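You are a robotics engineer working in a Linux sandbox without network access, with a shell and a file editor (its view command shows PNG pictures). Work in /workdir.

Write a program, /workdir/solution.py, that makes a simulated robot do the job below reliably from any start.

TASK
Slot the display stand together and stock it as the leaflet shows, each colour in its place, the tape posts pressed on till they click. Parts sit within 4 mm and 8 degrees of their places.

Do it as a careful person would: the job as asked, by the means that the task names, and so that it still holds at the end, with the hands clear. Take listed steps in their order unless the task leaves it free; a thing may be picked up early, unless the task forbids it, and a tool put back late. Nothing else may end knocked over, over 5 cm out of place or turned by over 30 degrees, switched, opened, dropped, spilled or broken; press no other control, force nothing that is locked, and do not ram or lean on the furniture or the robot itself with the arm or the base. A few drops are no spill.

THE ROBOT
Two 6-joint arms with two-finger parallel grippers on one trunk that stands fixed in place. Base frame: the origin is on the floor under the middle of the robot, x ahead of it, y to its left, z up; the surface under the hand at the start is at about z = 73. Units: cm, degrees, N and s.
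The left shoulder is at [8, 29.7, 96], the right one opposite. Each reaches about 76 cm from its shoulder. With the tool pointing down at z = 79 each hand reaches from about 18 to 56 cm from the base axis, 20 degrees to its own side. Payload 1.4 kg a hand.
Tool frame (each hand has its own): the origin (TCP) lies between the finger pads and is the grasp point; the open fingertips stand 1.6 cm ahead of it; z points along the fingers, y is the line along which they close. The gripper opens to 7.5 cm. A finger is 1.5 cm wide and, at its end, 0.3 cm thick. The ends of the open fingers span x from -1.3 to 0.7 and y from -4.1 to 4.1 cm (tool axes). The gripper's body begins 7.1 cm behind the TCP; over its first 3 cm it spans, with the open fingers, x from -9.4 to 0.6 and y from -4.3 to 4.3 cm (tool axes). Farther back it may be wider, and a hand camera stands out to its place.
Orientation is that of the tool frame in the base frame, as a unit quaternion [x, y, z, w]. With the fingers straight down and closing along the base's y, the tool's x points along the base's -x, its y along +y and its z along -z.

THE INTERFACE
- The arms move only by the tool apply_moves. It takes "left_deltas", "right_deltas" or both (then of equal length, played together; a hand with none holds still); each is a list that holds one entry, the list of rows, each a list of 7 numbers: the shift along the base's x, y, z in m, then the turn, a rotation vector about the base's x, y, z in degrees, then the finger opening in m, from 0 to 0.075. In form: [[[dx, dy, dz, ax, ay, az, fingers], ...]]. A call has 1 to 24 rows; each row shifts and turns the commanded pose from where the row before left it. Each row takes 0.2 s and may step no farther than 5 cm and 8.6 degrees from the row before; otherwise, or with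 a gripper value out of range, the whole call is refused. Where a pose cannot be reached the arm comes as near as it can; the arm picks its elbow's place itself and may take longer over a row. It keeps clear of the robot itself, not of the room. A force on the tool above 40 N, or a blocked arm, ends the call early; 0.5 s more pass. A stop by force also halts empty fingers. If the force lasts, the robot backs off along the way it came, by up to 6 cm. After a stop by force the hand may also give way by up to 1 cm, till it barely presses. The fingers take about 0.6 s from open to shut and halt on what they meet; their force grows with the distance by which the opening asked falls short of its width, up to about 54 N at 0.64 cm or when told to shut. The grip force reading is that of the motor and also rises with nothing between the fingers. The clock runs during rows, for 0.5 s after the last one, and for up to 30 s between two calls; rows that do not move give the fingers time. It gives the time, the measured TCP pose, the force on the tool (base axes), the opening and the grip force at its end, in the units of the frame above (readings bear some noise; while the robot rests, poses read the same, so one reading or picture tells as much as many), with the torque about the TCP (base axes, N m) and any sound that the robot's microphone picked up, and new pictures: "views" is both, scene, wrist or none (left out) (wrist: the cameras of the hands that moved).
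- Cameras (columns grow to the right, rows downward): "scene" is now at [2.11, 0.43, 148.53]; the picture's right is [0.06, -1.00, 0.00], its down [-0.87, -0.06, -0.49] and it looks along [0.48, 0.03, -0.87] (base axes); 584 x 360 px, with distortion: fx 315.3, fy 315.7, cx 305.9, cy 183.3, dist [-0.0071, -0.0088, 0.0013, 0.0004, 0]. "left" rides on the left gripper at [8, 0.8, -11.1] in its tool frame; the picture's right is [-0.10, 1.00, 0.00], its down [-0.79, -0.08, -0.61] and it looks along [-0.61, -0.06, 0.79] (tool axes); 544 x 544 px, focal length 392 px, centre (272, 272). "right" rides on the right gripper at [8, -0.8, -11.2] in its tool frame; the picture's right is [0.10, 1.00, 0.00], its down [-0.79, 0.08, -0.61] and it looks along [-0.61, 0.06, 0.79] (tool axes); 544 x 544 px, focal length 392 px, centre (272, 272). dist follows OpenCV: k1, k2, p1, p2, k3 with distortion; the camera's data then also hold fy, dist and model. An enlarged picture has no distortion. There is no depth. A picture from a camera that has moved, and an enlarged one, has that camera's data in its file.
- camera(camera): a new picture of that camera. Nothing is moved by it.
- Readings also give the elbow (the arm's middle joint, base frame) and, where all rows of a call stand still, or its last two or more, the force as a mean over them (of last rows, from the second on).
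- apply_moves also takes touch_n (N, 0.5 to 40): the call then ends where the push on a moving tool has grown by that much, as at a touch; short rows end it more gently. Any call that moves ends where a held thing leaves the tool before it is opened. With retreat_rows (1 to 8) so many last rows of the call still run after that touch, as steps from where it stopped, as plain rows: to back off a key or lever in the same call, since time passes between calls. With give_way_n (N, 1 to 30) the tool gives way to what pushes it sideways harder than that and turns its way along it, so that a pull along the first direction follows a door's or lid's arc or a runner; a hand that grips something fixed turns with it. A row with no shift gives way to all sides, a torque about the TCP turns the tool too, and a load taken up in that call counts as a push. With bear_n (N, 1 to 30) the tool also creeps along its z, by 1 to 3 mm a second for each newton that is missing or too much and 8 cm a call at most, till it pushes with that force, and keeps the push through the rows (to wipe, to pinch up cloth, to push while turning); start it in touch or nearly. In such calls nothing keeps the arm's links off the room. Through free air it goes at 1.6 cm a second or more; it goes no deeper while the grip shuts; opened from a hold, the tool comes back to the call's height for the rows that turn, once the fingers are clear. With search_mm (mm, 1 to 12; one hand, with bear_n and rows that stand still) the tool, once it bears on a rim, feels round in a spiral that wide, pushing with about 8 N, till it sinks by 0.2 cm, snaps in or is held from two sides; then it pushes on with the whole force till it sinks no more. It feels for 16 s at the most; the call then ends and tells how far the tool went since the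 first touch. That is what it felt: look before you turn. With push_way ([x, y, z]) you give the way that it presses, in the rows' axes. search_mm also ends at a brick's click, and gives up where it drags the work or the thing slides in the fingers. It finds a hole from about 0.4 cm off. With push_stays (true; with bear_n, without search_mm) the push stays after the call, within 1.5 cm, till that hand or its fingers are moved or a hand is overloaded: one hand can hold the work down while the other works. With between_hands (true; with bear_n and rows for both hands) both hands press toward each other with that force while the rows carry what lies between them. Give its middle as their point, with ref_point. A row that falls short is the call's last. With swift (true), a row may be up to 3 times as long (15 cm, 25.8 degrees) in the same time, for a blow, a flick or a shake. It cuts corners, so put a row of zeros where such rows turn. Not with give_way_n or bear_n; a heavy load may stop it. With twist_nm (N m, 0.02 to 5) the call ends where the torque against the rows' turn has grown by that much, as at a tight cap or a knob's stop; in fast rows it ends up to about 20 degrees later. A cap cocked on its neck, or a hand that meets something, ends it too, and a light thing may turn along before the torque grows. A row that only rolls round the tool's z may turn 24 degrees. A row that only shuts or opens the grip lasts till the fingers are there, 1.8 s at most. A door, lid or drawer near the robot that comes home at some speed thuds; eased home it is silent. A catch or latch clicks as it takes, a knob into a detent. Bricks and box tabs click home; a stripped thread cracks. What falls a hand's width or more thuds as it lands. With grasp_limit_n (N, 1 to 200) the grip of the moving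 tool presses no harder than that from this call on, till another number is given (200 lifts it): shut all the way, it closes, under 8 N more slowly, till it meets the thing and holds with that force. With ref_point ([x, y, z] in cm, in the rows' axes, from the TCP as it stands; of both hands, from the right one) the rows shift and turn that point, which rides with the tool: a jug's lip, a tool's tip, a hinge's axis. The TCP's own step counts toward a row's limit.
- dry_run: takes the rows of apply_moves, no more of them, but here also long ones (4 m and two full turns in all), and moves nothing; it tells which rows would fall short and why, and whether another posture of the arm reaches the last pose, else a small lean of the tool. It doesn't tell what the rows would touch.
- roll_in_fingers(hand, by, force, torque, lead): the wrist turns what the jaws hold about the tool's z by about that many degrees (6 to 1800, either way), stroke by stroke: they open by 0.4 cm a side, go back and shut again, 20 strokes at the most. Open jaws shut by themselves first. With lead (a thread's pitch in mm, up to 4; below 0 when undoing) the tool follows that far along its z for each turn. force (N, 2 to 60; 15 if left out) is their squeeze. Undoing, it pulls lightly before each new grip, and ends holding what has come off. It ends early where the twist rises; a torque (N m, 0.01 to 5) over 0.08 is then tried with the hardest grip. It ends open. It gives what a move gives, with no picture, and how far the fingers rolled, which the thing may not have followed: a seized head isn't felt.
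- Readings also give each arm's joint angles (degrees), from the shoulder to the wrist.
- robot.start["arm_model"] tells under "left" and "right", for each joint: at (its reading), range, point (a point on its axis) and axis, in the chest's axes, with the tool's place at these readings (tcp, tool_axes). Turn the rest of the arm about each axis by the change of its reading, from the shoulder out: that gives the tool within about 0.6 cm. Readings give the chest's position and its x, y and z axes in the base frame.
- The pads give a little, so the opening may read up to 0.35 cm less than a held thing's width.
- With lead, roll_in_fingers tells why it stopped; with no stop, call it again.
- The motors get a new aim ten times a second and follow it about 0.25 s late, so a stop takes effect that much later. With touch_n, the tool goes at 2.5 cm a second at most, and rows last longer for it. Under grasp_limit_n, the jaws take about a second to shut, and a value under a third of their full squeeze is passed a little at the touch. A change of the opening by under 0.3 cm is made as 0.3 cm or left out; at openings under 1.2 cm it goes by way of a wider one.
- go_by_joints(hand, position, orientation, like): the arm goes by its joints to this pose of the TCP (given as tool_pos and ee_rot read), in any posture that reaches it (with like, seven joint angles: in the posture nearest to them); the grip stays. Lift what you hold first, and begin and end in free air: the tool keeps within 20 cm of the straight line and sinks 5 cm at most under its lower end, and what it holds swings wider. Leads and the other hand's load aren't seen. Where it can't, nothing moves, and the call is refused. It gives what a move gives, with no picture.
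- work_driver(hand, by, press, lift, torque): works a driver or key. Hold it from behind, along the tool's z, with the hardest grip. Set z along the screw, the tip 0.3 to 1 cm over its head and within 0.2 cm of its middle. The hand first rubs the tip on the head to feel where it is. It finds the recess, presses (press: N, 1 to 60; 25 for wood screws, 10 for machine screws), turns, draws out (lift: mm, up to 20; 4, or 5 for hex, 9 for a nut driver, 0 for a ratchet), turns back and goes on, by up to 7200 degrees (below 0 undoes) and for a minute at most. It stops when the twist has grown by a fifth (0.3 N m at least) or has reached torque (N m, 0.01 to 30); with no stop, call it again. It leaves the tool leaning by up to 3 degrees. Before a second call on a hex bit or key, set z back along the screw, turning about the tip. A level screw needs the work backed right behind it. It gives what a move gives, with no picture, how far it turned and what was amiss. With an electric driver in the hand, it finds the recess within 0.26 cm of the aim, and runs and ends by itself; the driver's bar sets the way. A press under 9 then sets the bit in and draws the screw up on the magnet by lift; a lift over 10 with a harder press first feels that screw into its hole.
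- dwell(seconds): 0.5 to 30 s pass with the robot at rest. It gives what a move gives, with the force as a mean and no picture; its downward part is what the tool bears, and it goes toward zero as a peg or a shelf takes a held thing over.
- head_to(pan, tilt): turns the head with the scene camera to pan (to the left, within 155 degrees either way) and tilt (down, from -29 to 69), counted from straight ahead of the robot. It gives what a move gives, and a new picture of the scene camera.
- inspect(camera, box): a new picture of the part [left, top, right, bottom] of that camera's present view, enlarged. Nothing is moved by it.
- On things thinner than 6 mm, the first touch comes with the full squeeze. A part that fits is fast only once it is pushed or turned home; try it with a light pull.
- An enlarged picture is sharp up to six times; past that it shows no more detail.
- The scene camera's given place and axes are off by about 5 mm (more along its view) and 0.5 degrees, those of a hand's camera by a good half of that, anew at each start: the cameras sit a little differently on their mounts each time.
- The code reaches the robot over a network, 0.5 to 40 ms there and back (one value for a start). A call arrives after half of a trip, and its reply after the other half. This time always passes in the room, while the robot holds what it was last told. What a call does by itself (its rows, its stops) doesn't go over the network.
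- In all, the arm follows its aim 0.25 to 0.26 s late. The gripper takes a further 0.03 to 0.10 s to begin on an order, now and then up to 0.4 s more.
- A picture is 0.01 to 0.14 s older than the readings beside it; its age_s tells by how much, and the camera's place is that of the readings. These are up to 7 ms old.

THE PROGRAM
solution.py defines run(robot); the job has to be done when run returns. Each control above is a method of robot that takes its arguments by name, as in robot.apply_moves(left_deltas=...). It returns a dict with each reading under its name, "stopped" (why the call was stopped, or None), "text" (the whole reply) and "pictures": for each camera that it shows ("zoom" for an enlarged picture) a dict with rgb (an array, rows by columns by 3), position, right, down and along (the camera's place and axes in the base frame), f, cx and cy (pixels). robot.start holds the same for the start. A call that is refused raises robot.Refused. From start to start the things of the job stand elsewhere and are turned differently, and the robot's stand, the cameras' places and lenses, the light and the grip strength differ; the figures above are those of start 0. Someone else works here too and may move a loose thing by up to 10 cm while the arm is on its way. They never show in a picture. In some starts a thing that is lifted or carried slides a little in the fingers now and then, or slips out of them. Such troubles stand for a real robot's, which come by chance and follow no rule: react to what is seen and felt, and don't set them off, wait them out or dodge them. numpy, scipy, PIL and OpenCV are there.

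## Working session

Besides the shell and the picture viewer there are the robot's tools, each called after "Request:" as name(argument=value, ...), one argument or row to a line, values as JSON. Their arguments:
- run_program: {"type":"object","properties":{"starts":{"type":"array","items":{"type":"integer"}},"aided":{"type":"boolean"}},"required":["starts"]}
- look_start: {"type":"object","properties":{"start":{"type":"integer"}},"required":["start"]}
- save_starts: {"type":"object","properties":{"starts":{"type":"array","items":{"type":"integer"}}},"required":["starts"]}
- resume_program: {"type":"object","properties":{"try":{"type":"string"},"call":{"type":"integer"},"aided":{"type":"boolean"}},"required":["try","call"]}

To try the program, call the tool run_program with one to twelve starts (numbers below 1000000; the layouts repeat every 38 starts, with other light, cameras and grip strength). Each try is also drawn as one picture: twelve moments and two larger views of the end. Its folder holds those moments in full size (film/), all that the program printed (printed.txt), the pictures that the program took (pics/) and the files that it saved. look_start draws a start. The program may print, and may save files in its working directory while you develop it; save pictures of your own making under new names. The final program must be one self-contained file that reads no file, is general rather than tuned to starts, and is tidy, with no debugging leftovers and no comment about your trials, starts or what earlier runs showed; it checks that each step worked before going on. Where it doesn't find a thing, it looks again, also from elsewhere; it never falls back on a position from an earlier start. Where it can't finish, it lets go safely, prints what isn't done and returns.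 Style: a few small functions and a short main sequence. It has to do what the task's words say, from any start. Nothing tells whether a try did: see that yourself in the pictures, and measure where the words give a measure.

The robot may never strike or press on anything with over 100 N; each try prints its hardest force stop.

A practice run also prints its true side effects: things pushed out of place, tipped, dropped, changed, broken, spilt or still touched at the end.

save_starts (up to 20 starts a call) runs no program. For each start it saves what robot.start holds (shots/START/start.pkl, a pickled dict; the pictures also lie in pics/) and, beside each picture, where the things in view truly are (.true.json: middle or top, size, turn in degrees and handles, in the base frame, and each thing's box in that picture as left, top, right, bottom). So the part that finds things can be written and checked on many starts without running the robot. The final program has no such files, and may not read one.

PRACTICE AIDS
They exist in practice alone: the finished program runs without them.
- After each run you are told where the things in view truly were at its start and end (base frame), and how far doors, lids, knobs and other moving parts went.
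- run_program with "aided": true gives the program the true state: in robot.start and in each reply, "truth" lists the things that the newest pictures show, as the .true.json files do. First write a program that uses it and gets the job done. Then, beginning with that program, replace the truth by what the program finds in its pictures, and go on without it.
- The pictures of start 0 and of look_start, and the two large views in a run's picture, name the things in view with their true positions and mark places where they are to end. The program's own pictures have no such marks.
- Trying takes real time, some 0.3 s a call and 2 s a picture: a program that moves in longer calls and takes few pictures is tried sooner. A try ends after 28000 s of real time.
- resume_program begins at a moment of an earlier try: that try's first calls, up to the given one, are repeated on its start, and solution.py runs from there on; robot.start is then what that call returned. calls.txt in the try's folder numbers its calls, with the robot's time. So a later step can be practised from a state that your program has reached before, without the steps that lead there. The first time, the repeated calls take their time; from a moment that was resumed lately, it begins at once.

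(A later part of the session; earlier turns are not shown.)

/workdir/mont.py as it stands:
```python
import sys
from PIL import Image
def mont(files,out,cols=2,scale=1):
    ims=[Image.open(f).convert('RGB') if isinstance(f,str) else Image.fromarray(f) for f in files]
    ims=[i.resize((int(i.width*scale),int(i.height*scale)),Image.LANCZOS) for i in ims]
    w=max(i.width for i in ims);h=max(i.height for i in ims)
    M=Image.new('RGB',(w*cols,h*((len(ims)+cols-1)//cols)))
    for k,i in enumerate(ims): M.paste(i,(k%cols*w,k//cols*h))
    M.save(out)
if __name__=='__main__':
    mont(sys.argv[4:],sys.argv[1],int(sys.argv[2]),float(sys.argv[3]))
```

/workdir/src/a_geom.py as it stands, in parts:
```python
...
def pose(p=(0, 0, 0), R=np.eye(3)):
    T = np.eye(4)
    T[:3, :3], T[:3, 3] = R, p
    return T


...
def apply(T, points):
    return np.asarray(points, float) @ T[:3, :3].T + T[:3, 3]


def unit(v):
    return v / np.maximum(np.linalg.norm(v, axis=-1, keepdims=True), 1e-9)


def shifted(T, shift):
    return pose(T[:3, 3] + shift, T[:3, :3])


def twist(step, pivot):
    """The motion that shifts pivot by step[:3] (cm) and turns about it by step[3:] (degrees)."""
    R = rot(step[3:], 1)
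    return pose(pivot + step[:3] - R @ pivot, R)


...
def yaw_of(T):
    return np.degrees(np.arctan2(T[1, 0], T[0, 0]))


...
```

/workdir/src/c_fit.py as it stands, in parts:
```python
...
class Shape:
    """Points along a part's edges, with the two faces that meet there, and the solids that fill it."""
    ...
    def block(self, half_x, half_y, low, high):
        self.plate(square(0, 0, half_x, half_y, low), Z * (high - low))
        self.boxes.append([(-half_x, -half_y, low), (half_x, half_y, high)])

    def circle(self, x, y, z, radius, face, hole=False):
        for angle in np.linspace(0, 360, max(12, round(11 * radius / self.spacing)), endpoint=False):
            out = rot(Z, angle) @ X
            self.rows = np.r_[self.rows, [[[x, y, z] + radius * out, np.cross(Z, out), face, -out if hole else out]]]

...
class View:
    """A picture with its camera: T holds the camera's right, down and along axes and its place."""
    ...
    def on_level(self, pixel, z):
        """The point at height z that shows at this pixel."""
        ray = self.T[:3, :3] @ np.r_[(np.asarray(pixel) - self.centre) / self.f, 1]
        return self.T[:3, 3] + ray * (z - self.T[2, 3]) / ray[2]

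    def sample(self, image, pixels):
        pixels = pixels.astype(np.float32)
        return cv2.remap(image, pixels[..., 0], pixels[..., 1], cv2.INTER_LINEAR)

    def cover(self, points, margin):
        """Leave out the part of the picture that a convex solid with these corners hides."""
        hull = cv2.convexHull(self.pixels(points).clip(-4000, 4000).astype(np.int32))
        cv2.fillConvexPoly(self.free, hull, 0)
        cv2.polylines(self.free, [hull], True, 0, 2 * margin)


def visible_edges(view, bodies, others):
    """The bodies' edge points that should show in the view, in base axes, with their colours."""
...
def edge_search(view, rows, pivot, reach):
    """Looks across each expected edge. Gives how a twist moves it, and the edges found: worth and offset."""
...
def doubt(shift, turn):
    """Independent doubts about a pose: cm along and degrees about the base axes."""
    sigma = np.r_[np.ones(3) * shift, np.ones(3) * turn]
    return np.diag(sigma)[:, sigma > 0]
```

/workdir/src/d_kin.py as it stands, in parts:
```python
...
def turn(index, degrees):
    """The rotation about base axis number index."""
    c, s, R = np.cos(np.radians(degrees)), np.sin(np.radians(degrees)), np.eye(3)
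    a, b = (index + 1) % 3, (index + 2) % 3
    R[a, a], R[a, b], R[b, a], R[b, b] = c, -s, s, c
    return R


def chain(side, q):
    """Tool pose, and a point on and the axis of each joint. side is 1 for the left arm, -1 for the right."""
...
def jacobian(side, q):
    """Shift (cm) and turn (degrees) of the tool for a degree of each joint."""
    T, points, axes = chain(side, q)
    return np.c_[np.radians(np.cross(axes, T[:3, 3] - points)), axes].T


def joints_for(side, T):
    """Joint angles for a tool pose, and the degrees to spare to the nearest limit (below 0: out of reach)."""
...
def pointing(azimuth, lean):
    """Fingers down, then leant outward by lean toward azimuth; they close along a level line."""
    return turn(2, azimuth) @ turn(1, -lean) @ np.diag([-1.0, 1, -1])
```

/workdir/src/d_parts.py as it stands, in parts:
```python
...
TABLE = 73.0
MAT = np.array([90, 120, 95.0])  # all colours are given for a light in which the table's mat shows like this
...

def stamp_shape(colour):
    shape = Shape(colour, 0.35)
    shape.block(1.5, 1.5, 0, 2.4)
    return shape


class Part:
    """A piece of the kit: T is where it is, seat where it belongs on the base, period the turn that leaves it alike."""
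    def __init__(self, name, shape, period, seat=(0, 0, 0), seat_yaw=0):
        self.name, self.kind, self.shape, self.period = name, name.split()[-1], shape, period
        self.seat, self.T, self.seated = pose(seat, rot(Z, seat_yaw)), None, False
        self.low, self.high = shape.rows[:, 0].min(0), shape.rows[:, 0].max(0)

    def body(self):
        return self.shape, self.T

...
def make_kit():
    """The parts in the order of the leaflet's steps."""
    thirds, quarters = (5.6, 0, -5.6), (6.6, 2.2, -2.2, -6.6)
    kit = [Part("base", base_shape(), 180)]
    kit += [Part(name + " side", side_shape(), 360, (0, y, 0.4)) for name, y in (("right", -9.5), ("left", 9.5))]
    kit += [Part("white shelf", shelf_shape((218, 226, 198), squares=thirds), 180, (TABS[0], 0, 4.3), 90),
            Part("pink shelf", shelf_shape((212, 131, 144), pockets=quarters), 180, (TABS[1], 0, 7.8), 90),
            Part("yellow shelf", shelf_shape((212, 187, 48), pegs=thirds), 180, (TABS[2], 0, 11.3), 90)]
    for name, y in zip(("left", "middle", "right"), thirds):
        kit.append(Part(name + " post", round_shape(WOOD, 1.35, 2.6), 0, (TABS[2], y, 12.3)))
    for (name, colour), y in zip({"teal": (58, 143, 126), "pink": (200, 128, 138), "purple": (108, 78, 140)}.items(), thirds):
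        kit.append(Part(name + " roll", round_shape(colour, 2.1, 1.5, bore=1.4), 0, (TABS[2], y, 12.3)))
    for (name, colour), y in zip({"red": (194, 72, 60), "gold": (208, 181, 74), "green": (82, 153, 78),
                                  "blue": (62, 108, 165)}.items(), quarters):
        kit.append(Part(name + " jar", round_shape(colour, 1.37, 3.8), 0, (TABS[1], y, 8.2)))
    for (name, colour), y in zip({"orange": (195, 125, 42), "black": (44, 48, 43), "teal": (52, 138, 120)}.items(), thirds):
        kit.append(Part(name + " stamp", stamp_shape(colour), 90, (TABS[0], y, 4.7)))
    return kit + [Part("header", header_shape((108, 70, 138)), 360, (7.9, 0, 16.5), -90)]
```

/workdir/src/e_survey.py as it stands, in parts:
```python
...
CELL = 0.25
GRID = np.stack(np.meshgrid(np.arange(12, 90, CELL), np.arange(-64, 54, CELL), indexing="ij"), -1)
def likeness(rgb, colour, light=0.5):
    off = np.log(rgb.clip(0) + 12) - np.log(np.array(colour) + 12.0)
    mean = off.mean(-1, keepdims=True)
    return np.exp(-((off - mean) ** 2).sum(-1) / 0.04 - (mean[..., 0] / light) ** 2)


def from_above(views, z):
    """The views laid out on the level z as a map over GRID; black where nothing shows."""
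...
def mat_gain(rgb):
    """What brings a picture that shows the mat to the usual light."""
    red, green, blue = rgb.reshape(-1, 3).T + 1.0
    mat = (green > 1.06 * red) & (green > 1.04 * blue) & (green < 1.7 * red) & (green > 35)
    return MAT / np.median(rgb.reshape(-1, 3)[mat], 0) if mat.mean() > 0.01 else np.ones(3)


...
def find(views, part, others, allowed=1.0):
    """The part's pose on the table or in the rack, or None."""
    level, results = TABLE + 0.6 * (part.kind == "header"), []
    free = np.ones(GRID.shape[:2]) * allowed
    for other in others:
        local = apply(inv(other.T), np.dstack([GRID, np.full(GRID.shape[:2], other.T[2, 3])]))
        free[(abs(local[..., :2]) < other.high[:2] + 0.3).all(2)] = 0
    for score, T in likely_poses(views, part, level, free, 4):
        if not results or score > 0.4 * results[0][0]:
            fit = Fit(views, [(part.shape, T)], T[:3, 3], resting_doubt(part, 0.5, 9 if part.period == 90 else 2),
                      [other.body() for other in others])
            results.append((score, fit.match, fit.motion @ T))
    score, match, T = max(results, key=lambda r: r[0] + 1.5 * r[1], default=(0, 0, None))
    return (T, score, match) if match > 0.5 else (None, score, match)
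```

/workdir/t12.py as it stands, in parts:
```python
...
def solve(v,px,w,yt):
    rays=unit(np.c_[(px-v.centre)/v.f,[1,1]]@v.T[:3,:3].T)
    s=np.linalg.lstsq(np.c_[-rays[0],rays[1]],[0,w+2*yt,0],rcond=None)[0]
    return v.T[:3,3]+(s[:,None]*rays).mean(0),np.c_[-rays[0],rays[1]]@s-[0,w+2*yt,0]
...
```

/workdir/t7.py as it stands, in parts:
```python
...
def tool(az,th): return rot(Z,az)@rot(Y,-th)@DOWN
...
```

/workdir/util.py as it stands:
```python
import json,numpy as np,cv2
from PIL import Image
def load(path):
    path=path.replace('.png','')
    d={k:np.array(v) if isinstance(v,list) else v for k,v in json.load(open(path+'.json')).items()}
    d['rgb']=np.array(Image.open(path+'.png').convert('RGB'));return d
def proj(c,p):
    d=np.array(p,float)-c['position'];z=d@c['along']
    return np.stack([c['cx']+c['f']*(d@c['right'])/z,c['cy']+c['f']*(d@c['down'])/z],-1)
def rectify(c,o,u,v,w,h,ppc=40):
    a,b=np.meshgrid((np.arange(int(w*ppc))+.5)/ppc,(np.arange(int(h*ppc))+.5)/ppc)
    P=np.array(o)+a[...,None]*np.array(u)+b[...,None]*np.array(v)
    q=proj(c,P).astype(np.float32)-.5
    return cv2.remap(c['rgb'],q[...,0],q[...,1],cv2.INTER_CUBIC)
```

View /workdir/pics/m.png

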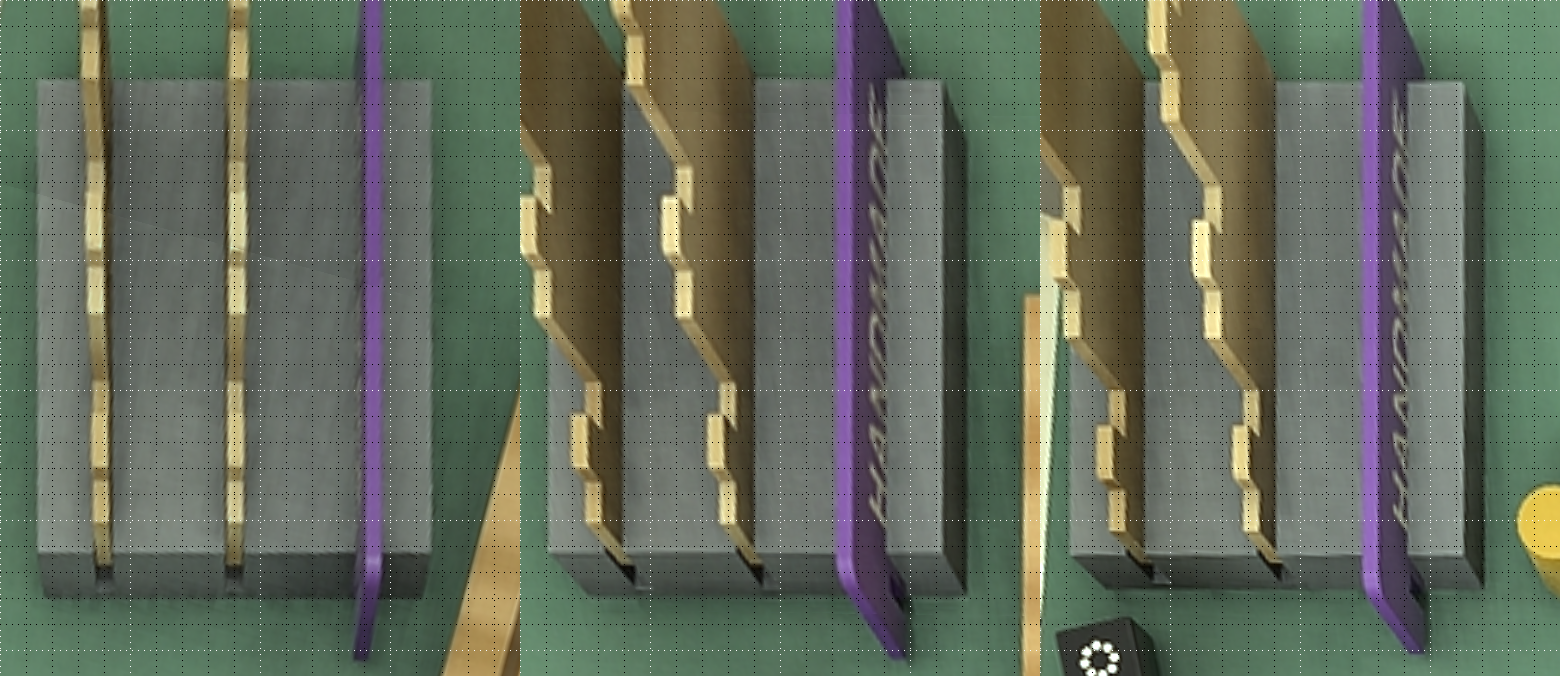

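```bash
cd /workdir && cat > src/f_arm.py <<'E'
# ---------------------------------------------------------------- one arm, its hand and its camera

FINGER_END = np.array([-0.2, 0, 1.6])
PLAY = np.diag([0.13, 0.13, 0.13, 0.3, 0.3, 0.3]) ** 2  # what the learnt offsets leave unexplained


class Trouble(Exception):
    """A step went otherwise than planned and has to be begun again."""


def corners(low, high):
    return np.array([(x, y, z) for x in (low[0], high[0]) for y in (low[1], high[1]) for z in (low[2], high[2])], float)


def hand_hulls(width):
    """Convex pieces of the gripper, in tool axes."""
    cuts = [corners((back, 0, z), (0.6, thick, z)) for back, thick, z in
            ((-0.95, 0.33, 1.62), (-3.3, 0.8, -1.2), (-6.3, 2.7, -4.4), (-9.4, 2.7, -7))]
    fingers = [(np.r_[a, b] + Y * width / 2) * [1, s, 1] for a, b in zip(cuts, cuts[1:]) for s in (-1, 1)]
    return fingers + [corners((-9.4, -6, -9), (0.7, 6, -5.9))]


class Arm:
    """Steers by joint angles, since friction and give act joint by joint, and learns how far the readings are off."""

    def __init__(self, robot, side):
        self.robot, self.side, self.name = robot, side, "left" if side > 0 else "right"
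        self.lag = np.array([[-0.45, -1.7, -0.8, -0.7, -0.8, -0.6], [0.4, 1.6, 0.5, 0.7, 0.8, 0.6]])
        self.offsets, self.local = np.zeros(15), np.eye(4)
        self.unsure = np.diag([0.7, 0.7, 0.7, 1.2, 1.2, 1.2, 0.2, 0.2, 0.2, 0.5, 0.5, 0.5, 0.6, 0.6, 0.3]) ** 2
        self.opening, self.gain, self.held, self.hold = 7.5, 1.0, None, None
        self.read(robot.start)
        self.aim, self.synced = self.q, False
        self.mount = inv(chain(side, self.q)[0]) @ View(robot.start["pictures"][self.name]).T

    def read(self, reply):
        """Joins the joint readings with the finer reading of the tool's pose."""
        q = np.delete(reply[self.name + "_joint angles"], 2)
        T = pose(reply[self.name + "_tool_pos"], Rotation.from_quat(reply[self.name + "_ee_rot"]).as_matrix())
        weight = np.array([60, 60, 60, 14, 14, 14.0])
        J = jacobian(self.side, q) * weight[:, None]
        self.q = q + np.linalg.solve(J.T @ J + 200 * np.eye(6), J.T @ (gap(chain(self.side, q)[0], T) * weight))
        self.width = reply[self.name + "_grip_width"]

    def effect(self, q):
        """How the offsets (of the joints, the tool and the shoulder) move the tool."""
        return np.c_[jacobian(self.side, q), np.kron(np.eye(2), chain(self.side, q)[0][:3, :3]), np.eye(6)[:, :3]]

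    def hand(self, q=None):
        """Where the tool truly is, as far as is known."""
        q = self.q if q is None else q
        T = chain(self.side, q)[0]
        return twist(self.effect(q) @ self.offsets, T[:3, 3]) @ T @ self.local

    def joints(self, T):
        q, spare = joints_for(self.side, T)
        for _ in range(2):
            q, spare = joints_for(self.side, T @ inv(self.hand(q)) @ chain(self.side, q)[0])
        if spare < -12:
            raise Trouble("out of reach")
        return q.clip(LOWEST, HIGHEST)

    def bend(self, q, force):
        """How far the command must lead the joints to bring this force (N) to bear at the tool."""
        load = Z * (self.held.weight if self.held else 0)
        return np.degrees(np.degrees(jacobian(self.side, q)[:3].T) @ (force + load) / 100 / STIFFNESS)

    def aims(self, path, force=0 * Z):
        """Commands that lead along a path of joint angles, ahead of it by the joints' friction."""
        path = np.r_[[self.q], path]
        ways = np.r_[path[1:2] - path[:1], np.diff(path, axis=0)] * (len(path) - 1)
        lags = np.where(ways > 0.1, self.lag[1], np.where(ways < -0.1, self.lag[0], self.lag.mean(0)))
        aims = path + lags + [self.bend(q, force) for q in path]
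        return np.r_[aims, aims[-1:]]

    def rows(self, aims):
        poses = [chain(self.side, q)[0] for q in np.r_[[self.aim], aims]]
        self.aim = aims[-1]
        return [[*(gap(A, B) * [0.01, 0.01, 0.01, 1, 1, 1]), self.opening / 100] for A, B in zip(poses, poses[1:])]

    def play(self, aims, **options):
        """Sends joint commands, with as many rows between them as the limits of a row ask for."""
        dense = []
        for a, b in zip(np.r_[[self.aim], aims], aims):
            step = gap(chain(self.side, a)[0], chain(self.side, b)[0])
            count = int(max(np.linalg.norm(step[:3]) / 4, np.linalg.norm(step[3:]) / 7.5)) + 1
            dense += list(np.linspace(a, b, count + 1)[1:])
        for first in range(0, len(dense), 24):
            reply = self.robot.apply_moves(**{self.name + "_deltas": [self.rows(dense[first:first + 24])]}, **options)
            self.after(reply)
        return reply

    def after(self, reply):
        self.read(reply)
        if reply["stopped"]:
            self.aim, self.synced = self.q, False
            raise Trouble(reply["stopped"])

    def follow(self, path, force=0 * Z, learn=True):
        start, goal = self.q, path[-1]
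        way = goal - (path[-2] if len(path) > 1 else start)
        reply = self.play(self.aims(path, force))
        for j in np.nonzero(learn & (abs(way) * len(path) > 0.1))[0]:
            ahead = self.aim[j] - self.q[j] - self.bend(self.q, force)[j] - self.lag[int(way[j] > 0), j]
            moved = (self.q[j] - start[j]) * np.sign(way[j]) > 0.25
            self.lag[int(way[j] > 0), j] += np.clip(0.6 * ahead, -0.7, 0.7) if moved else 0.1 * np.sign(way[j])
        return reply

    def line(self, T, step):
        start = self.hand()
        way = gap(start, T)
        count = int(max(np.linalg.norm(way[:3]) / step, np.linalg.norm(way[3:]) / (3 * step))) + 1
        return np.array([self.joints(twist(way * (k + 1) / count, start[:3, 3]) @ start) for k in range(count)])

    def go(self, T, step=0.8, force=0 * Z, learn=True):
        """Moves the tool straight to T, by step (cm) in each row."""
        return self.follow(self.line(T, step), force, learn)

    def jump(self, T):
        self.read(self.robot.go_by_joints(hand=self.name, position=T[:3, 3],
                                          orientation=Rotation.from_matrix(T[:3, :3]).as_quat()))
        self.aim, self.synced = joints_for(self.side, T)[0], True

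    def grip(self, opening, **options):
        self.opening = opening
        self.play(np.array([self.aim] * 3), **options)

    def home(self):
        return pose([14, 52 * self.side, 100], pointing(70 * self.side, 0))

    def view(self, focus=None):
        """A picture of the hand camera with the gripper masked; enlarged round the points of focus."""
        T = self.hand()
        if focus is None:
            view = View(self.robot.camera(camera=self.name)["pictures"][self.name], self.gain)
        else:
            view = View(self.robot.inspect(camera=self.name, box=self.box_round(focus))["pictures"]["zoom"], self.gain)
        view.T = T @ self.mount
        for hull in hand_hulls(self.width + 0.15 * bool(self.held)):
            view.cover(apply(T, hull), int(view.f / 130))
        return view

    def box_round(self, points):
        local = apply(inv(self.hand() @ self.mount), points)
        pixels = (272 + 392 * local[:, :2] / local[:, 2:].clip(2)).clip(0, 544)
        half = np.clip(np.ptp(pixels, axis=0).max() / 2 + 20, 60, 272)
        middle = ((pixels.min(0) + pixels.max(0)) / 2).clip(half, 544 - half)
        return [int(v) for v in (*(middle - half), *(middle + half))]

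    def sight(self, views, bodies, others=(), slack=0.0):
        """Tells from things whose places are known, to within slack (cm), where the hand truly is."""
        T, A = self.hand(), self.effect(self.q)
        spread = A @ self.unsure @ A.T + PLAY + np.diag([slack, slack, 0, 0, 0, 2 * slack]) ** 2
        fit = Fit(views, bodies, T[:3, 3], 1.3 * np.linalg.cholesky(spread), others)
        if fit.match < 0.45:
            return False
        true, self.local = inv(fit.motion) @ T, np.eye(4)
        gain = self.unsure @ A.T @ np.linalg.inv(spread + fit.spread)
        self.offsets = self.offsets + gain @ gap(self.hand(), true)
        self.unsure = self.unsure - gain @ A @ self.unsure + 0.02 ** 2 * np.eye(15)
        self.local = inv(self.hand()) @ true
        for view in views:
            view.T = true @ self.mount
        return True

    def find_fingertips(self):
        """Sets the camera's place on the hand right by the open fingertips. Needs a plain background."""
        tips = np.array([(0.5, s * (self.width / 2 + 0.2), 1.55) for s in (-1, 1)])
        view, rays = self.view(apply(self.hand(), tips)), []
        view.T = self.mount
        for tip in tips:
            pixels = view.pixels(tip) + np.dstack(np.meshgrid(*[np.arange(-25, 25, 0.25) * view.f / 392] * 2))
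            light = view.sample(view.rgb.max(2), pixels)
            dark = np.percentile(light[-40:], 8)
            finger = (light < dark + 0.4 * (np.median(light[:40]) - dark)).astype(np.uint8)
            labels = cv2.connectedComponents(cv2.morphologyEx(finger, cv2.MORPH_OPEN, np.ones((5, 5))))[1]
            row, column = np.nonzero(labels == np.bincount(labels[-1], labels[-1] > 0).argmax())
            end = pixels[row, column][row <= row.min() + 8].mean(0)
            rays.append(self.mount[:3, :3] @ unit(np.r_[(end - view.centre) / view.f, 1]))
        reach, miss = np.linalg.lstsq(np.c_[-rays[0], rays[1]], tips[1] - tips[0], rcond=None)[:2]
        place = tips.mean(0) - (reach[:, None] * rays).mean(0)
        if miss[0] > 0.12 ** 2 or np.linalg.norm(place - self.mount[:3, 3]) > 1.1:
            return False
        self.mount = pose(place, self.mount[:3, :3])
        return True
E
cat > src/g_room.py <<'E'
# ---------------------------------------------------------------- keeping clear

FINGER_BALLS = np.array([(0.4, 1.45, 0.15), (-0.8, 1.45, 0.15), (0.3, 0.1, 0.26), (-0.8, 0.1, 0.26), (-1.9, 0.1, 0.26),
                         (0.15, -1.3, 0.4), (-1.4, -1.3, 0.4), (-2.9, -1.3, 0.4), (-0.3, -2.8, 0.8), (-2, -2.8, 0.8),
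                         (-3.8, -2.8, 0.8), (-0.8, -4.8, 1.3), (-3, -4.8, 1.3), (-5.4, -5, 1.3), (-8, -6.2, 1.3)])
BODY_BALLS = np.array([(x, y, -8.3, 2.0) for x in (-1.4, -4.4, -7.4) for y in (-2.6, 0, 2.6)]
                      + [(-4.4, 0, -12, 3.5), (-4.4, 0, -16.6, 3.8), (1.5, 0, -12.3, 1.5), (4.5, 0, -12.3, 1.3),
                         (8.3, 0, -12.2, 2.2)])


def arm_balls(side, q, width):
    """Balls (x, y, z, radius) that fill the forearm and the hand."""
    T, joints, _ = chain(side, q)
    x, z, radius = FINGER_BALLS.T
    hand = np.concatenate([np.c_[x, s * (width / 2 + radius), z, radius] for s in (-1, 1)] + [BODY_BALLS])
    links = np.r_[np.linspace(joints[2], joints[3], 5), joints[4:5]]
    return np.r_[np.c_[apply(T, hand[:, :3]), hand[:, 3]], np.c_[links, np.full(len(links), 4.5)]]


class Room:
    """Distances to the given bodies and to the clutter, a list of (map of distances over GRID, height)."""

    def __init__(self, bodies, clutter):
        solids = [(inv(T), np.array(box[0]), np.array(box[1]), False) for shape, T in bodies for box in shape.boxes]
        solids += [(inv(T), np.array([x - r, y - r, low]), np.array([x + r, y + r, high]), True)
                   for shape, T in bodies for x, y, r, low, high in shape.rounds]
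        into, low, high, self.round = map(np.array, zip(*solids))
        self.turn, self.shift, self.half = into[:, :3, :3], into[:, :3, 3] - (low + high) / 2, (high - low) / 2
        self.clutter = clutter

    def distances(self, points):
        local = points @ self.turn.transpose(0, 2, 1) + self.shift[:, None]
        out = abs(local) - self.half[:, None]
        out[self.round, :, :2] = 0.707 * (np.linalg.norm(local[self.round, :, :2], axis=2) - self.half[self.round, :1])[..., None]
        nearest = (np.linalg.norm(out.clip(0), axis=2) + out.max(2).clip(max=0)).min(0)
        cell = tuple(np.rint((points[:, :2] - GRID[0, 0]) / CELL).astype(int).clip(0, np.array(GRID.shape[:2]) - 1).T)
        for distance, top in self.clutter:
            nearest = np.minimum(nearest, np.hypot(distance[cell], (points[:, 2] - top).clip(0)))
        return nearest

    def clearance(self, side, q, width, carried=None):
        """The least gap between the room and the arm with the points (tool axes) that it carries."""
        balls = arm_balls(side, q, width)
        over_table = (balls[:, 2] - balls[:, 3])[balls[:, 3] > 0.5].min() - TABLE
        if carried is not None:
            balls = np.r_[balls, np.c_[apply(chain(side, q)[0], carried), np.zeros(len(carried))]]
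        return min(over_table, (self.distances(balls[:, :3]) - balls[:, 3]).min())


def leg(side, a, b, step):
    """Joint angles on the way from a to b, about step (cm) apart."""
    count = int(max(np.linalg.norm(jacobian(side, (a + b) / 2)[:3] @ (b - a)), 0.4 * abs(b - a).max()) / step) + 1
    return np.linspace(a, b, count + 1)[1:]


def ways_out(side, q):
    """The posture itself, and postures above it and drawn back toward the shoulder."""
    T = chain(side, q)[0]
    back = unit(np.r_[[6, 30 * side] - T[:2, 3], 0])
    found = [joints_for(side, shifted(T, up * Z + pull * back)) for up, pull in
             ((4, 0), (8, 0), (13, 0), (3, 7), (8, 7), (14, 7), (3, 15), (9, 15), (15, 15))]
    return [q] + [q for q, spare in found if spare > 0]


def route(arm, goal, room):
    """The corners of a short way, in joint angles, that keeps clear of the room."""
    carried = apply(arm.hold, arm.held.shape.rows[::3, 0]) if arm.held else None
    ends = [(chain(arm.side, q)[0][:3, 3], room.clearance(arm.side, q, arm.width, carried)) for q in (arm.q, goal)]
    known = {}

    def shortfall(a, b):
        if (key := (*a, *b)) not in known:
            known[key] = 0.0
            for q in leg(arm.side, a, b, 2.0):
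                T = chain(arm.side, q)[0]
                wanted = min(3.0, *(free + 0.25 * np.linalg.norm(T[:3, 3] - p) for p, free in ends))
                low = 0 if carried is None else TABLE + 1 - apply(T, carried)[:, 2].min()
                known[key] = max(known[key], low, wanted - room.clearance(arm.side, q, arm.width, carried))
        return known[key]

    def length(way):
        return sum(len(leg(arm.side, a, b, 1.0)) + 3 for a, b in zip(way, way[1:]) if a is not b)

    best, least = None, np.inf
    goals = ways_out(arm.side, goal)
    for way in sorted(([arm.q, a, b, goal] for a in ways_out(arm.side, arm.q) for b in goals), key=length):
        short = max(shortfall(way[0], way[1]), shortfall(way[3], way[2]))
        short = max(short, shortfall(way[1], way[2])) if short < least else short
        if short < least:
            best, least = way, short - 0.1
        if least < 0.1:
            break
    return [b for a, b in zip(best, best[1:]) if a is not b], least
E
python3 - <<'E'
s=open('/workdir/src/d_parts.py').read()
s=s.replace("""        self.low, self.high = shape""","""        self.weight = {"side": 0.9, "shelf": 0.6, "header": 0.45}.get(self.kind, 0.1)
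        self.low, self.high = shape""")
s=s.replace('''def stamp_shape(colour):
    shape = Shape(colour, 0.35)
    shape.block(1.5, 1.5, 0, 2.4)
''','''def block_shape(colour, half_x, half_y, height):
    shape = Shape(colour, 0.35 if half_x < 2 else 1.0)
    shape.block(half_x, half_y, 0, height)
''').replace("stamp_shape(colour), 90","block_shape(colour, 1.5, 1.5, 2.4), 90")
open('/workdir/src/d_parts.py','w').write(s)
s=open('/workdir/src/e_survey.py').read()
s=s.replace("    return (T, score, match) if match > 0.5 else (None, score, match)","    return T if match > 0.5 else None")
open('/workdir/src/e_survey.py','w').write(s)
E
cat > src/h_bench.py <<'E'
# ---------------------------------------------------------------- the bench: what stands where

class Bench:
    """All places are kept in the frame of the scene camera, which is levelled on the base and then stays still."""

    def __init__(self, robot):
        self.robot, self.kit = robot, make_kit()
        self.base, self.header = self.kit[0], self.kit[-1]
        self.rack = Part("rack", block_shape((105, 120, 112), 9, 7.5, 3), 180)
        self.left, self.right = self.arms = Arm(robot, 1), Arm(robot, -1)
        for arm in self.arms:
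            arm.jump(arm.home())
        picture = robot.head_to(pan=0, tilt=56)["pictures"]["scene"]
        self.gain = mat_gain(from_above([View(picture)], TABLE))
        self.eye, self.size = View(picture, self.gain), np.array(picture["rgb"].shape[1::-1])
        self.clutter, self.mat = [], None

    def parts(self, *kinds):
        return [part for part in self.kit if part.kind in kinds]

    def placed(self):
        """All that stands somewhere."""
        held = [arm.held for arm in self.arms]
        return [part for part in self.kit + [self.rack] if part.T is not None and part not in held]

    def bodies(self, without=()):
        return [part.body() for part in self.placed() if part not in without]

    def room(self, without=()):
        return Room(self.bodies(without), self.clutter)

    def photograph(self, points, zoom):
        """Enlarged pictures of the scene camera that show all these points."""
        pixels, size, views = self.eye.pixels(np.array(points, float)).clip(0, self.size), self.size // zoom, []
        low = np.minimum(pixels.min(0), pixels.mean(0) - size / 2).clip(0, self.size - size)
        high = np.maximum(pixels.max(0), low + size)
        count = np.ceil((high - low - 8) / (size - 8) - 1e-6).astype(int)
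        for left in np.linspace(low[0], high[0] - size[0], count[0]):
            for top in np.linspace(low[1], high[1] - size[1], count[1]):
                box = [int(left), int(top), int(left + size[0]), int(top + size[1])]
                views.append(View(self.robot.inspect(camera="scene", box=box)["pictures"]["zoom"], self.gain))
                views[-1].T = self.eye.T
        return views

    def whole_table(self):
        return self.photograph([(x, y, z) for x, z in ((18, 73), (84, 73), (84, 94)) for y in (-58, 48)], 3)

    def level(self, views):
        fit = Fit(views, [self.base.body()], self.base.T[:3, 3], doubt(0.7, 0.7))
        seen = fit.motion @ self.base.T
        self.base.T = pose([*seen[:2, 3], TABLE], rot(Z, yaw_of(seen)))
        self.eye.T = self.base.T @ inv(seen) @ self.eye.T
        for view in views:
            view.T = self.eye.T

    def survey(self):
        """Finds the whole kit as it lies at the start."""
        views = self.whole_table()
        self.base.T = find(views, self.base, [])
        if self.base.T is None:
            return False
        self.base.seated = True
        self.level(views)
        for part in self.parts("shelf") + [self.header] + self.parts("stamp", "jar", "roll", "post")[::-1]:
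            part.T = find(views, part, [other for other in self.placed() if other is not part])
            if part is self.header and part.T is not None:
                self.find_rack(views)
        self.map_clutter(views)
        return all(part.T is not None for part in self.kit)

    def find_rack(self, views):
        self.rack.T = self.header.T @ pose((0.4, 5, -0.6))
        for side, y in zip(self.parts("side"), (5, 10)):
            side.T = self.header.T @ pose((0.55, y, 0))
        for side in self.parts("side"):
            fit = Fit(views, [side.body()], side.T[:3, 3], doubt([0.5, 0.3, 0], [1, 0, 0.5]), self.bodies([side]))
            side.T = fit.motion @ side.T if fit.match > 0.45 else None

    def map_clutter(self, views):
        """Maps the mat, and what covers it without belonging to the kit: low things, and the leaflet at the back."""
        bare = (likeness(from_above(views, TABLE), MAT, light=1.2) > 0.5).astype(np.uint8)
        labels, sizes = cv2.connectedComponentsWithStats(cv2.morphologyEx(bare, cv2.MORPH_OPEN, np.ones((5, 5))))[1:3]
        cells = np.argwhere(np.isin(labels, 1 + np.nonzero(sizes[1:, -1] > 40 / CELL ** 2)[0]))
        self.mat = cv2.fillConvexPoly(0 * bare, cv2.convexHull(cells[:, ::-1].astype(np.int32)), 1)
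        strange = cv2.erode(self.mat, np.ones((5, 5))) * (1 - bare)
        for part in self.placed():
            shade = [self.eye.on_level(pixel, TABLE)[:2] for pixel in
                     self.eye.pixels(apply(part.T, corners(part.low - 0.4, part.high + 0.4)))]
            cv2.fillConvexPoly(strange, cv2.convexHull(((shade - GRID[0, 0]) / CELL)[:, ::-1].astype(np.int32)), 0)
        strange = cv2.morphologyEx(strange, cv2.MORPH_OPEN, np.ones((5, 5)))
        behind = (GRID[..., 0] > self.base.T[0, 3] + 10).astype(np.uint8)
        self.clutter = [(CELL * cv2.distanceTransform(1 - cells, cv2.DIST_L2, 5), top)
                        for cells, top in ((strange, TABLE + 6), (strange * behind, TABLE + 32))]

    def travel(self, arm, T, without=()):
        """Takes the hand through free air to T."""
        if not arm.synced:
            arm.jump(chain(arm.side, arm.q)[0])
        arm.local = np.eye(4)
        way, shortfall = route(arm, arm.joints(T), self.room(without))
        if shortfall > 2.5:
            raise Trouble("no free way")
        for corner in way:
            arm.follow(leg(arm.side, arm.q, corner, 2.5), learn=corner is way[-1])

    def park(self, arm):
        if np.linalg.norm(arm.hand()[:3, 3] - arm.home()[:3, 3]) > 6:
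            self.travel(arm, arm.home())

    def calibrate(self, arm):
        """Lets the hand camera see its fingertips, and then the table from several places."""
        for azimuth, lean in ((0, 62), (25, 70), (-20, 55), (50, 40)):
            self.travel(arm, pose([26, 27 * arm.side, 101], pointing(azimuth * arm.side, lean)))
            if arm.find_fingertips():
                break
        seen, middle = 0, self.base.T[:3, 3]
        for azimuth, back, lean in ((20, 20, 12), (45, 24, 20), (-5, 22, 18), (30, 28, 25), (10, 14, 10)):
            spot = middle * [1, 1, 0] + [0, 6 * arm.side, 94] - rot(Z, -azimuth * arm.side) @ X * back
            T = pose(spot, pointing(-azimuth * arm.side, lean))
            if seen < 3 and joints_for(arm.side, T)[1] > 5 and self.room().clearance(arm.side, arm.joints(T), 7.5) > 3:
                self.travel(arm, T)
                if not seen:
                    arm.gain = 1.0
                    arm.gain = mat_gain(arm.view().rgb)
                seen += arm.sight([arm.view()], self.bodies())
        self.park(arm)
        return seen > 0
E
cat > build.py <<'E'
import glob
def source(): return '\n\n'.join(open(f).read() for f in sorted(glob.glob('/workdir/src/*.py')))
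if __name__=='__main__': open('/workdir/solution.py','w').write(source())
E
cat > dev.py <<'E'
import json,glob,pickle,time,sys
from PIL import Image
for f in sorted(glob.glob('/workdir/src/*.py')): exec(compile(open(f).read(),f,'exec'))
np.set_printoptions(precision=2,suppress=True,linewidth=190)
sys.path.insert(0,'/workdir')
from util import load
from mont import mont
def draw(view,bodies,others=(),scale=1):
    im=cv2.resize(view.rgb.clip(0,255).astype(np.uint8),None,fx=scale,fy=scale,interpolation=cv2.INTER_CUBIC)
    rows=visible_edges(view,bodies,others)
    if len(rows):
        s,w,o=edge_search(view,rows,np.zeros(3),3)
        ok=(w*(abs(o)<1.3)).max(1)>.25
        for p,k in zip((view.pixels(rows[:,:3])+.5)*scale-.5,ok):
            cv2.circle(im,tuple(np.rint(p*8).astype(int)),8,(0,255,255) if k else (255,0,0),-1,cv2.LINE_AA,3)
    cs,_=cv2.findContours(cv2.resize(view.free,None,fx=scale,fy=scale),cv2.RETR_LIST,cv2.CHAIN_APPROX_SIMPLE)
    cv2.drawContours(im,cs,-1,(0,0,255),1)
    return im
def rect(view,o,u,v,w,h,ppc=40,grid=True):
    a,b=np.meshgrid(np.arange(int(w*ppc))/ppc,np.arange(int(h*ppc))/ppc)
    im=view.sample(view.rgb,view.pixels(np.array(o)+a[...,None]*np.array(u)+b[...,None]*np.array(v))).clip(0,255).astype(np.uint8)
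    if grid:
        for i in range(0,im.shape[1],ppc): im[::6,i]=255 if i//ppc%5==0 else 0
        for i in range(0,im.shape[0],ppc): im[i,::6]=255 if i//ppc%5==0 else 0
    return im
E
cat > hooks.py <<'E'
# development hooks: log + overlay pictures (never part of the final program)
exec(compile(open('/workdir/dev.py').read(),'dev','exec'))
import os,traceback
os.makedirs('fit',exist_ok=True)
LOGF=open('log.txt','w');NFIT=[0];T0=time.time();CALLS=[0];SAVE=[True];LAST={}
def log(*a): print(f'[{CALLS[0]} {time.time()-T0:.0f}s]',*a,file=LOGF,flush=True)
class Spy:
    def __init__(s,r): s.r=r;s.start=r.start;s.Refused=r.Refused
    def __getattr__(s,n):
        def f(**k):
            CALLS[0]+=1;r=getattr(s.r,n)(**k);LAST['r']=r
            if r.get('truth'): LAST['truth']=r['truth']
            if r.get('stopped'): log('STOP',n,r['stopped'])
            for l in r['text'].split('\n'):
                if any(w in l for w in('sound','heard','click','thud')): log('SOUND',l)
            return r
        return f
_Fit=Fit
class Fit(_Fit):
    def __init__(s,views,bodies,pivot,doubt,others=()):
        _Fit.__init__(s,views,bodies,pivot,doubt,others);who=sys._getframe(1).f_code.co_name
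        if who=='find': return
        NFIT[0]+=1
        mv=gap(pose(pivot),s.motion@pose(pivot))
        log(f'  fit{NFIT[0]} {who} m={s.match:.2f} n={s.count} move',mv,'sd',np.sqrt(np.diag(s.spread)))
        if SAVE[0]:
            ims=[draw(v,[(a,s.motion@T) for a,T in bodies],others) for v in views]
            if len(ims)>2: ims=sorted(ims,key=lambda i:-(i==(0,255,255)).all(2).sum())[:2]
            Image.fromarray(np.hstack(ims)).save(f'fit/{NFIT[0]:03d}.jpg',quality=88)
def traced(owner,name,show=lambda *a,**k:''):
    f=getattr(owner,name) if not isinstance(owner,dict) else owner[name]
    def g(*a,**k):
        log('>',name,*[getattr(x,'name','') for x in a if hasattr(x,'name')])
        try: r=f(*a,**k)
        except Trouble as e: log('!',name,'Trouble',e);raise
        t=show(r,*a,**k)
        if t!='': log('<',name,t)
        return r
    if isinstance(owner,dict): owner[name]=g
    else: setattr(owner,name,g)
traced(Arm,'find_fingertips',lambda r,a:(r,a.mount[:3,3]))
_route=route
def route(arm,goal,room):
    t=time.time();w,s=_route(arm,goal,room);log('  route',arm.name,[chain(arm.side,q)[0][:3,3].round(0).tolist() for q in w],f'short {s:.1f} {time.time()-t:.1f}s');return w,s
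E
cat > solution.py <<'E'
exec(compile(open('/workdir/hooks.py').read(),'hooks','exec'))
def run(robot):
    b=Bench(Spy(robot));log('survey',b.survey())
    im=np.dstack([b.mat*80,(b.clutter[0][0]==0)*255,(b.clutter[1][0]==0)*255]).astype(np.uint8)[::-1,::-1];Image.fromarray(im).save('clutter.png')
    for a in b.arms: log('cal',b.calibrate(a),a.offsets,np.sqrt(np.diag(a.unsure)),a.gain)
E
```

```text
(no output)
```

Request:
run_program(
  starts=[0,21,29],
)

```text
start 0: the program ran to its end; ended at 76 s after 45 calls; force stops 0; side effects: none; picture: runs/016_start0/film.png
truly, at the start (base frame, cm): stand base middle [51.5, 4.5, 73.9], turned -90.0 degrees; stepped side middle [54.2, 33.3, 83.5], turned -78.0 degrees; stepped side middle [55.2, 28.4, 83.5], turned -78.0 degrees; header sign middle [55.7, 23.4, 76.4], turned 12.0 degrees; stand shelf middle [49.2, -18.9, 73.5], turned 0.0 degrees; stand shelf middle [51.2, -29.0, 73.5], turned 0.0 degrees; stand shelf middle [50.0, -11.7, 74.0], turned 0.0 degrees; washi tape roll middle [29.3, -19.4, 73.7], turned 96.0 degrees; flower stamp middle [36.9, 17.1, 74.2], turned -78.0 degrees; washi tape roll middle [36.2, 1.3, 73.7], turned -30.0 degrees; flower stamp middle [31.9, 36.0, 74.2], turned -134.0 degrees; washi tape roll middle [29.3, -0.8, 73.7], turned 86.0 degrees; flower stamp middle [29.6, 14.6, 74.2], turned 106.0 degrees; glitter jar middle [30.1, 23.4, 74.9], turned 114.0 degrees; glitter jar middle [33.1, 29.2, 74.9], turned -94.0 degrees; glitter jar middle [31.1, 7.6, 74.9], turned 176.0 degrees
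truly, at the end (base frame, cm): stand base middle [51.5, 4.5, 73.9], turned -90.0 degrees; stepped side middle [54.2, 33.3, 83.5], turned -78.0 degrees; stepped side middle [55.2, 28.4, 83.5], turned -78.0 degrees; header sign middle [55.7, 23.4, 76.4], turned 12.0 degrees; stand shelf middle [49.2, -18.9, 73.5], turned 0.0 degrees; stand shelf middle [51.2, -29.0, 73.5], turned 0.0 degrees; stand shelf middle [50.0, -11.7, 74.0], turned 0.0 degrees; washi tape roll middle [29.3, -19.4, 73.7], turned 96.0 degrees; flower stamp middle [36.9, 17.1, 74.2], turned -78.0 degrees; washi tape roll middle [36.2, 1.3, 73.7], turned -30.0 degrees; flower stamp middle [31.9, 36.0, 74.2], turned -134.0 degrees; washi tape roll middle [29.3, -0.8, 73.7], turned 86.0 degrees; flower stamp middle [29.6, 14.6, 74.2], turned 106.0 degrees; glitter jar middle [30.1, 23.4, 74.9], turned 114.0 degrees; glitter jar middle [33.1, 29.2, 74.9], turned -94.0 degrees; glitter jar middle [31.1, 7.6, 74.9], turned 176.0 degrees

start 21: the program ran to its end; ended at 76 s after 41 calls; force stops 0; side effects: none; picture: runs/016_start21/film.png
truly, at the start (base frame, cm): stand base middle [44.0, 3.2, 73.9], turned -89.0 degrees; stepped side middle [44.1, 35.9, 83.5], turned -87.0 degrees; stepped side middle [44.4, 30.9, 83.5], turned -87.0 degrees; header sign middle [44.1, 25.9, 76.4], turned 3.0 degrees; stand shelf middle [43.5, -20.5, 73.5], turned -1.0 degrees; stand shelf middle [46.2, -29.0, 73.5], turned 0.0 degrees; stand shelf middle [46.2, -13.0, 74.0], turned 0.0 degrees; washi tape roll middle [30.6, -32.9, 73.7], turned 178.0 degrees; flower stamp middle [25.6, 21.2, 74.2], turned -51.0 degrees; washi tape roll middle [25.2, -21.2, 73.7], turned -166.0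 degrees; flower stamp middle [31.0, 36.8, 74.2], turned -75.0 degrees; washi tape roll middle [26.6, 4.4, 73.7], turned 125.0 degrees; flower stamp middle [24.5, 31.2, 74.2], turned -172.0 degrees; glitter jar middle [59.2, 12.3, 74.9], turned 173.0 degrees; glitter jar middle [36.6, 19.4, 74.9], turned 166.0 degrees; glitter jar middle [23.2, 39.0, 74.9], turned 132.0 degrees
truly, at the end (base frame, cm): stand base middle [44.0, 3.2, 73.9], turned -89.0 degrees; stepped side middle [44.1, 35.9, 83.5], turned -87.0 degrees; stepped side middle [44.4, 30.9, 83.5], turned -87.0 degrees; header sign middle [44.1, 25.9, 76.4], turned 3.0 degrees; stand shelf middle [43.5, -20.5, 73.5], turned -1.0 degrees; stand shelf middle [46.2, -29.0, 73.5], turned 0.0 degrees; stand shelf middle [46.2, -13.0, 74.0], turned 0.0 degrees; washi tape roll middle [30.6, -32.9, 73.7], turned 178.0 degrees; flower stamp middle [25.6, 21.2, 74.2], turned -51.0 degrees; washi tape roll middle [25.2, -21.2, 73.7], turned -166.0 degrees; flower stamp middle [31.0, 36.8, 74.2], turned -75.0 degrees; washi tape roll middle [26.6, 4.4, 73.7], turned 125.0 degrees; flower stamp middle [24.5, 31.2, 74.2], turned -172.0 degrees; glitter jar middle [59.2, 12.3, 74.9], turned 173.0 degrees; glitter jar middle [36.6, 19.4, 74.9], turned 166.0 degrees; glitter jar middle [23.2, 39.0, 74.9], turned 132.0 degrees

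start 29: the program ran to its end; ended at 59 s after 43 calls; force stops 0; side effects: none; picture: runs/016_start29/film.png
truly, at the start (base frame, cm): stand base middle [66.5, 4.5, 73.9], turned -90.0 degrees; stepped side middle [72.6, 33.5, 83.5], turned -84.0 degrees; stepped side middle [73.1, 28.5, 83.5], turned -84.0 degrees; header sign middle [73.0, 23.5, 76.4], turned 6.0 degrees; stand shelf middle [65.2, -21.2, 73.5], turned 3.0 degrees; stand shelf middle [66.2, -29.0, 73.5], turned 0.0 degrees; stand shelf middle [66.2, -13.0, 74.0], turned 0.0 degrees; washi tape roll middle [43.1, -23.3, 73.7], turned -155.0 degrees; flower stamp middle [48.7, 13.8, 74.2], turned 16.0 degrees; washi tape roll middle [43.3, -31.6, 73.7], turned 135.0 degrees; flower stamp middle [58.0, 29.8, 74.2], turned -157.0 degrees; washi tape roll middle [41.8, 11.3, 73.7], turned -40.0 degrees; flower stamp middle [46.2, 33.8, 74.2], turned -54.0 degrees; glitter jar middle [49.0, 21.0, 74.9], turned 132.0 degrees; glitter jar middle [49.7, 27.4, 74.9], turned 164.0 degrees; glitter jar middle [45.3, -10.6, 74.9], turned 144.0 degrees
truly, at the end (base frame, cm): stand base middle [66.5, 4.5, 73.9], turned -90.0 degrees; stepped side middle [72.6, 33.5, 83.5], turned -84.0 degrees; stepped side middle [73.1, 28.5, 83.5], turned -84.0 degrees; header sign middle [73.0, 23.5, 76.4], turned 6.0 degrees; stand shelf middle [65.2, -21.2, 73.5], turned 3.0 degrees; stand shelf middle [66.2, -29.0, 73.5], turned 0.0 degrees; stand shelf middle [66.2, -13.0, 74.0], turned 0.0 degrees; washi tape roll middle [43.1, -23.3, 73.7], turned -155.0 degrees; flower stamp middle [48.7, 13.8, 74.2], turned 16.0 degrees; washi tape roll middle [43.3, -31.6, 73.7], turned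 135.0 degrees; flower stamp middle [58.0, 29.8, 74.2], turned -157.0 degrees; washi tape roll middle [41.8, 11.3, 73.7], turned -40.0 degrees; flower stamp middle [46.2, 33.8, 74.2], turned -54.0 degrees; glitter jar middle [49.0, 21.0, 74.9], turned 132.0 degrees; glitter jar middle [49.7, 27.4, 74.9], turned 164.0 degrees; glitter jar middle [45.3, -10.6, 74.9], turned 144.0 degrees
```

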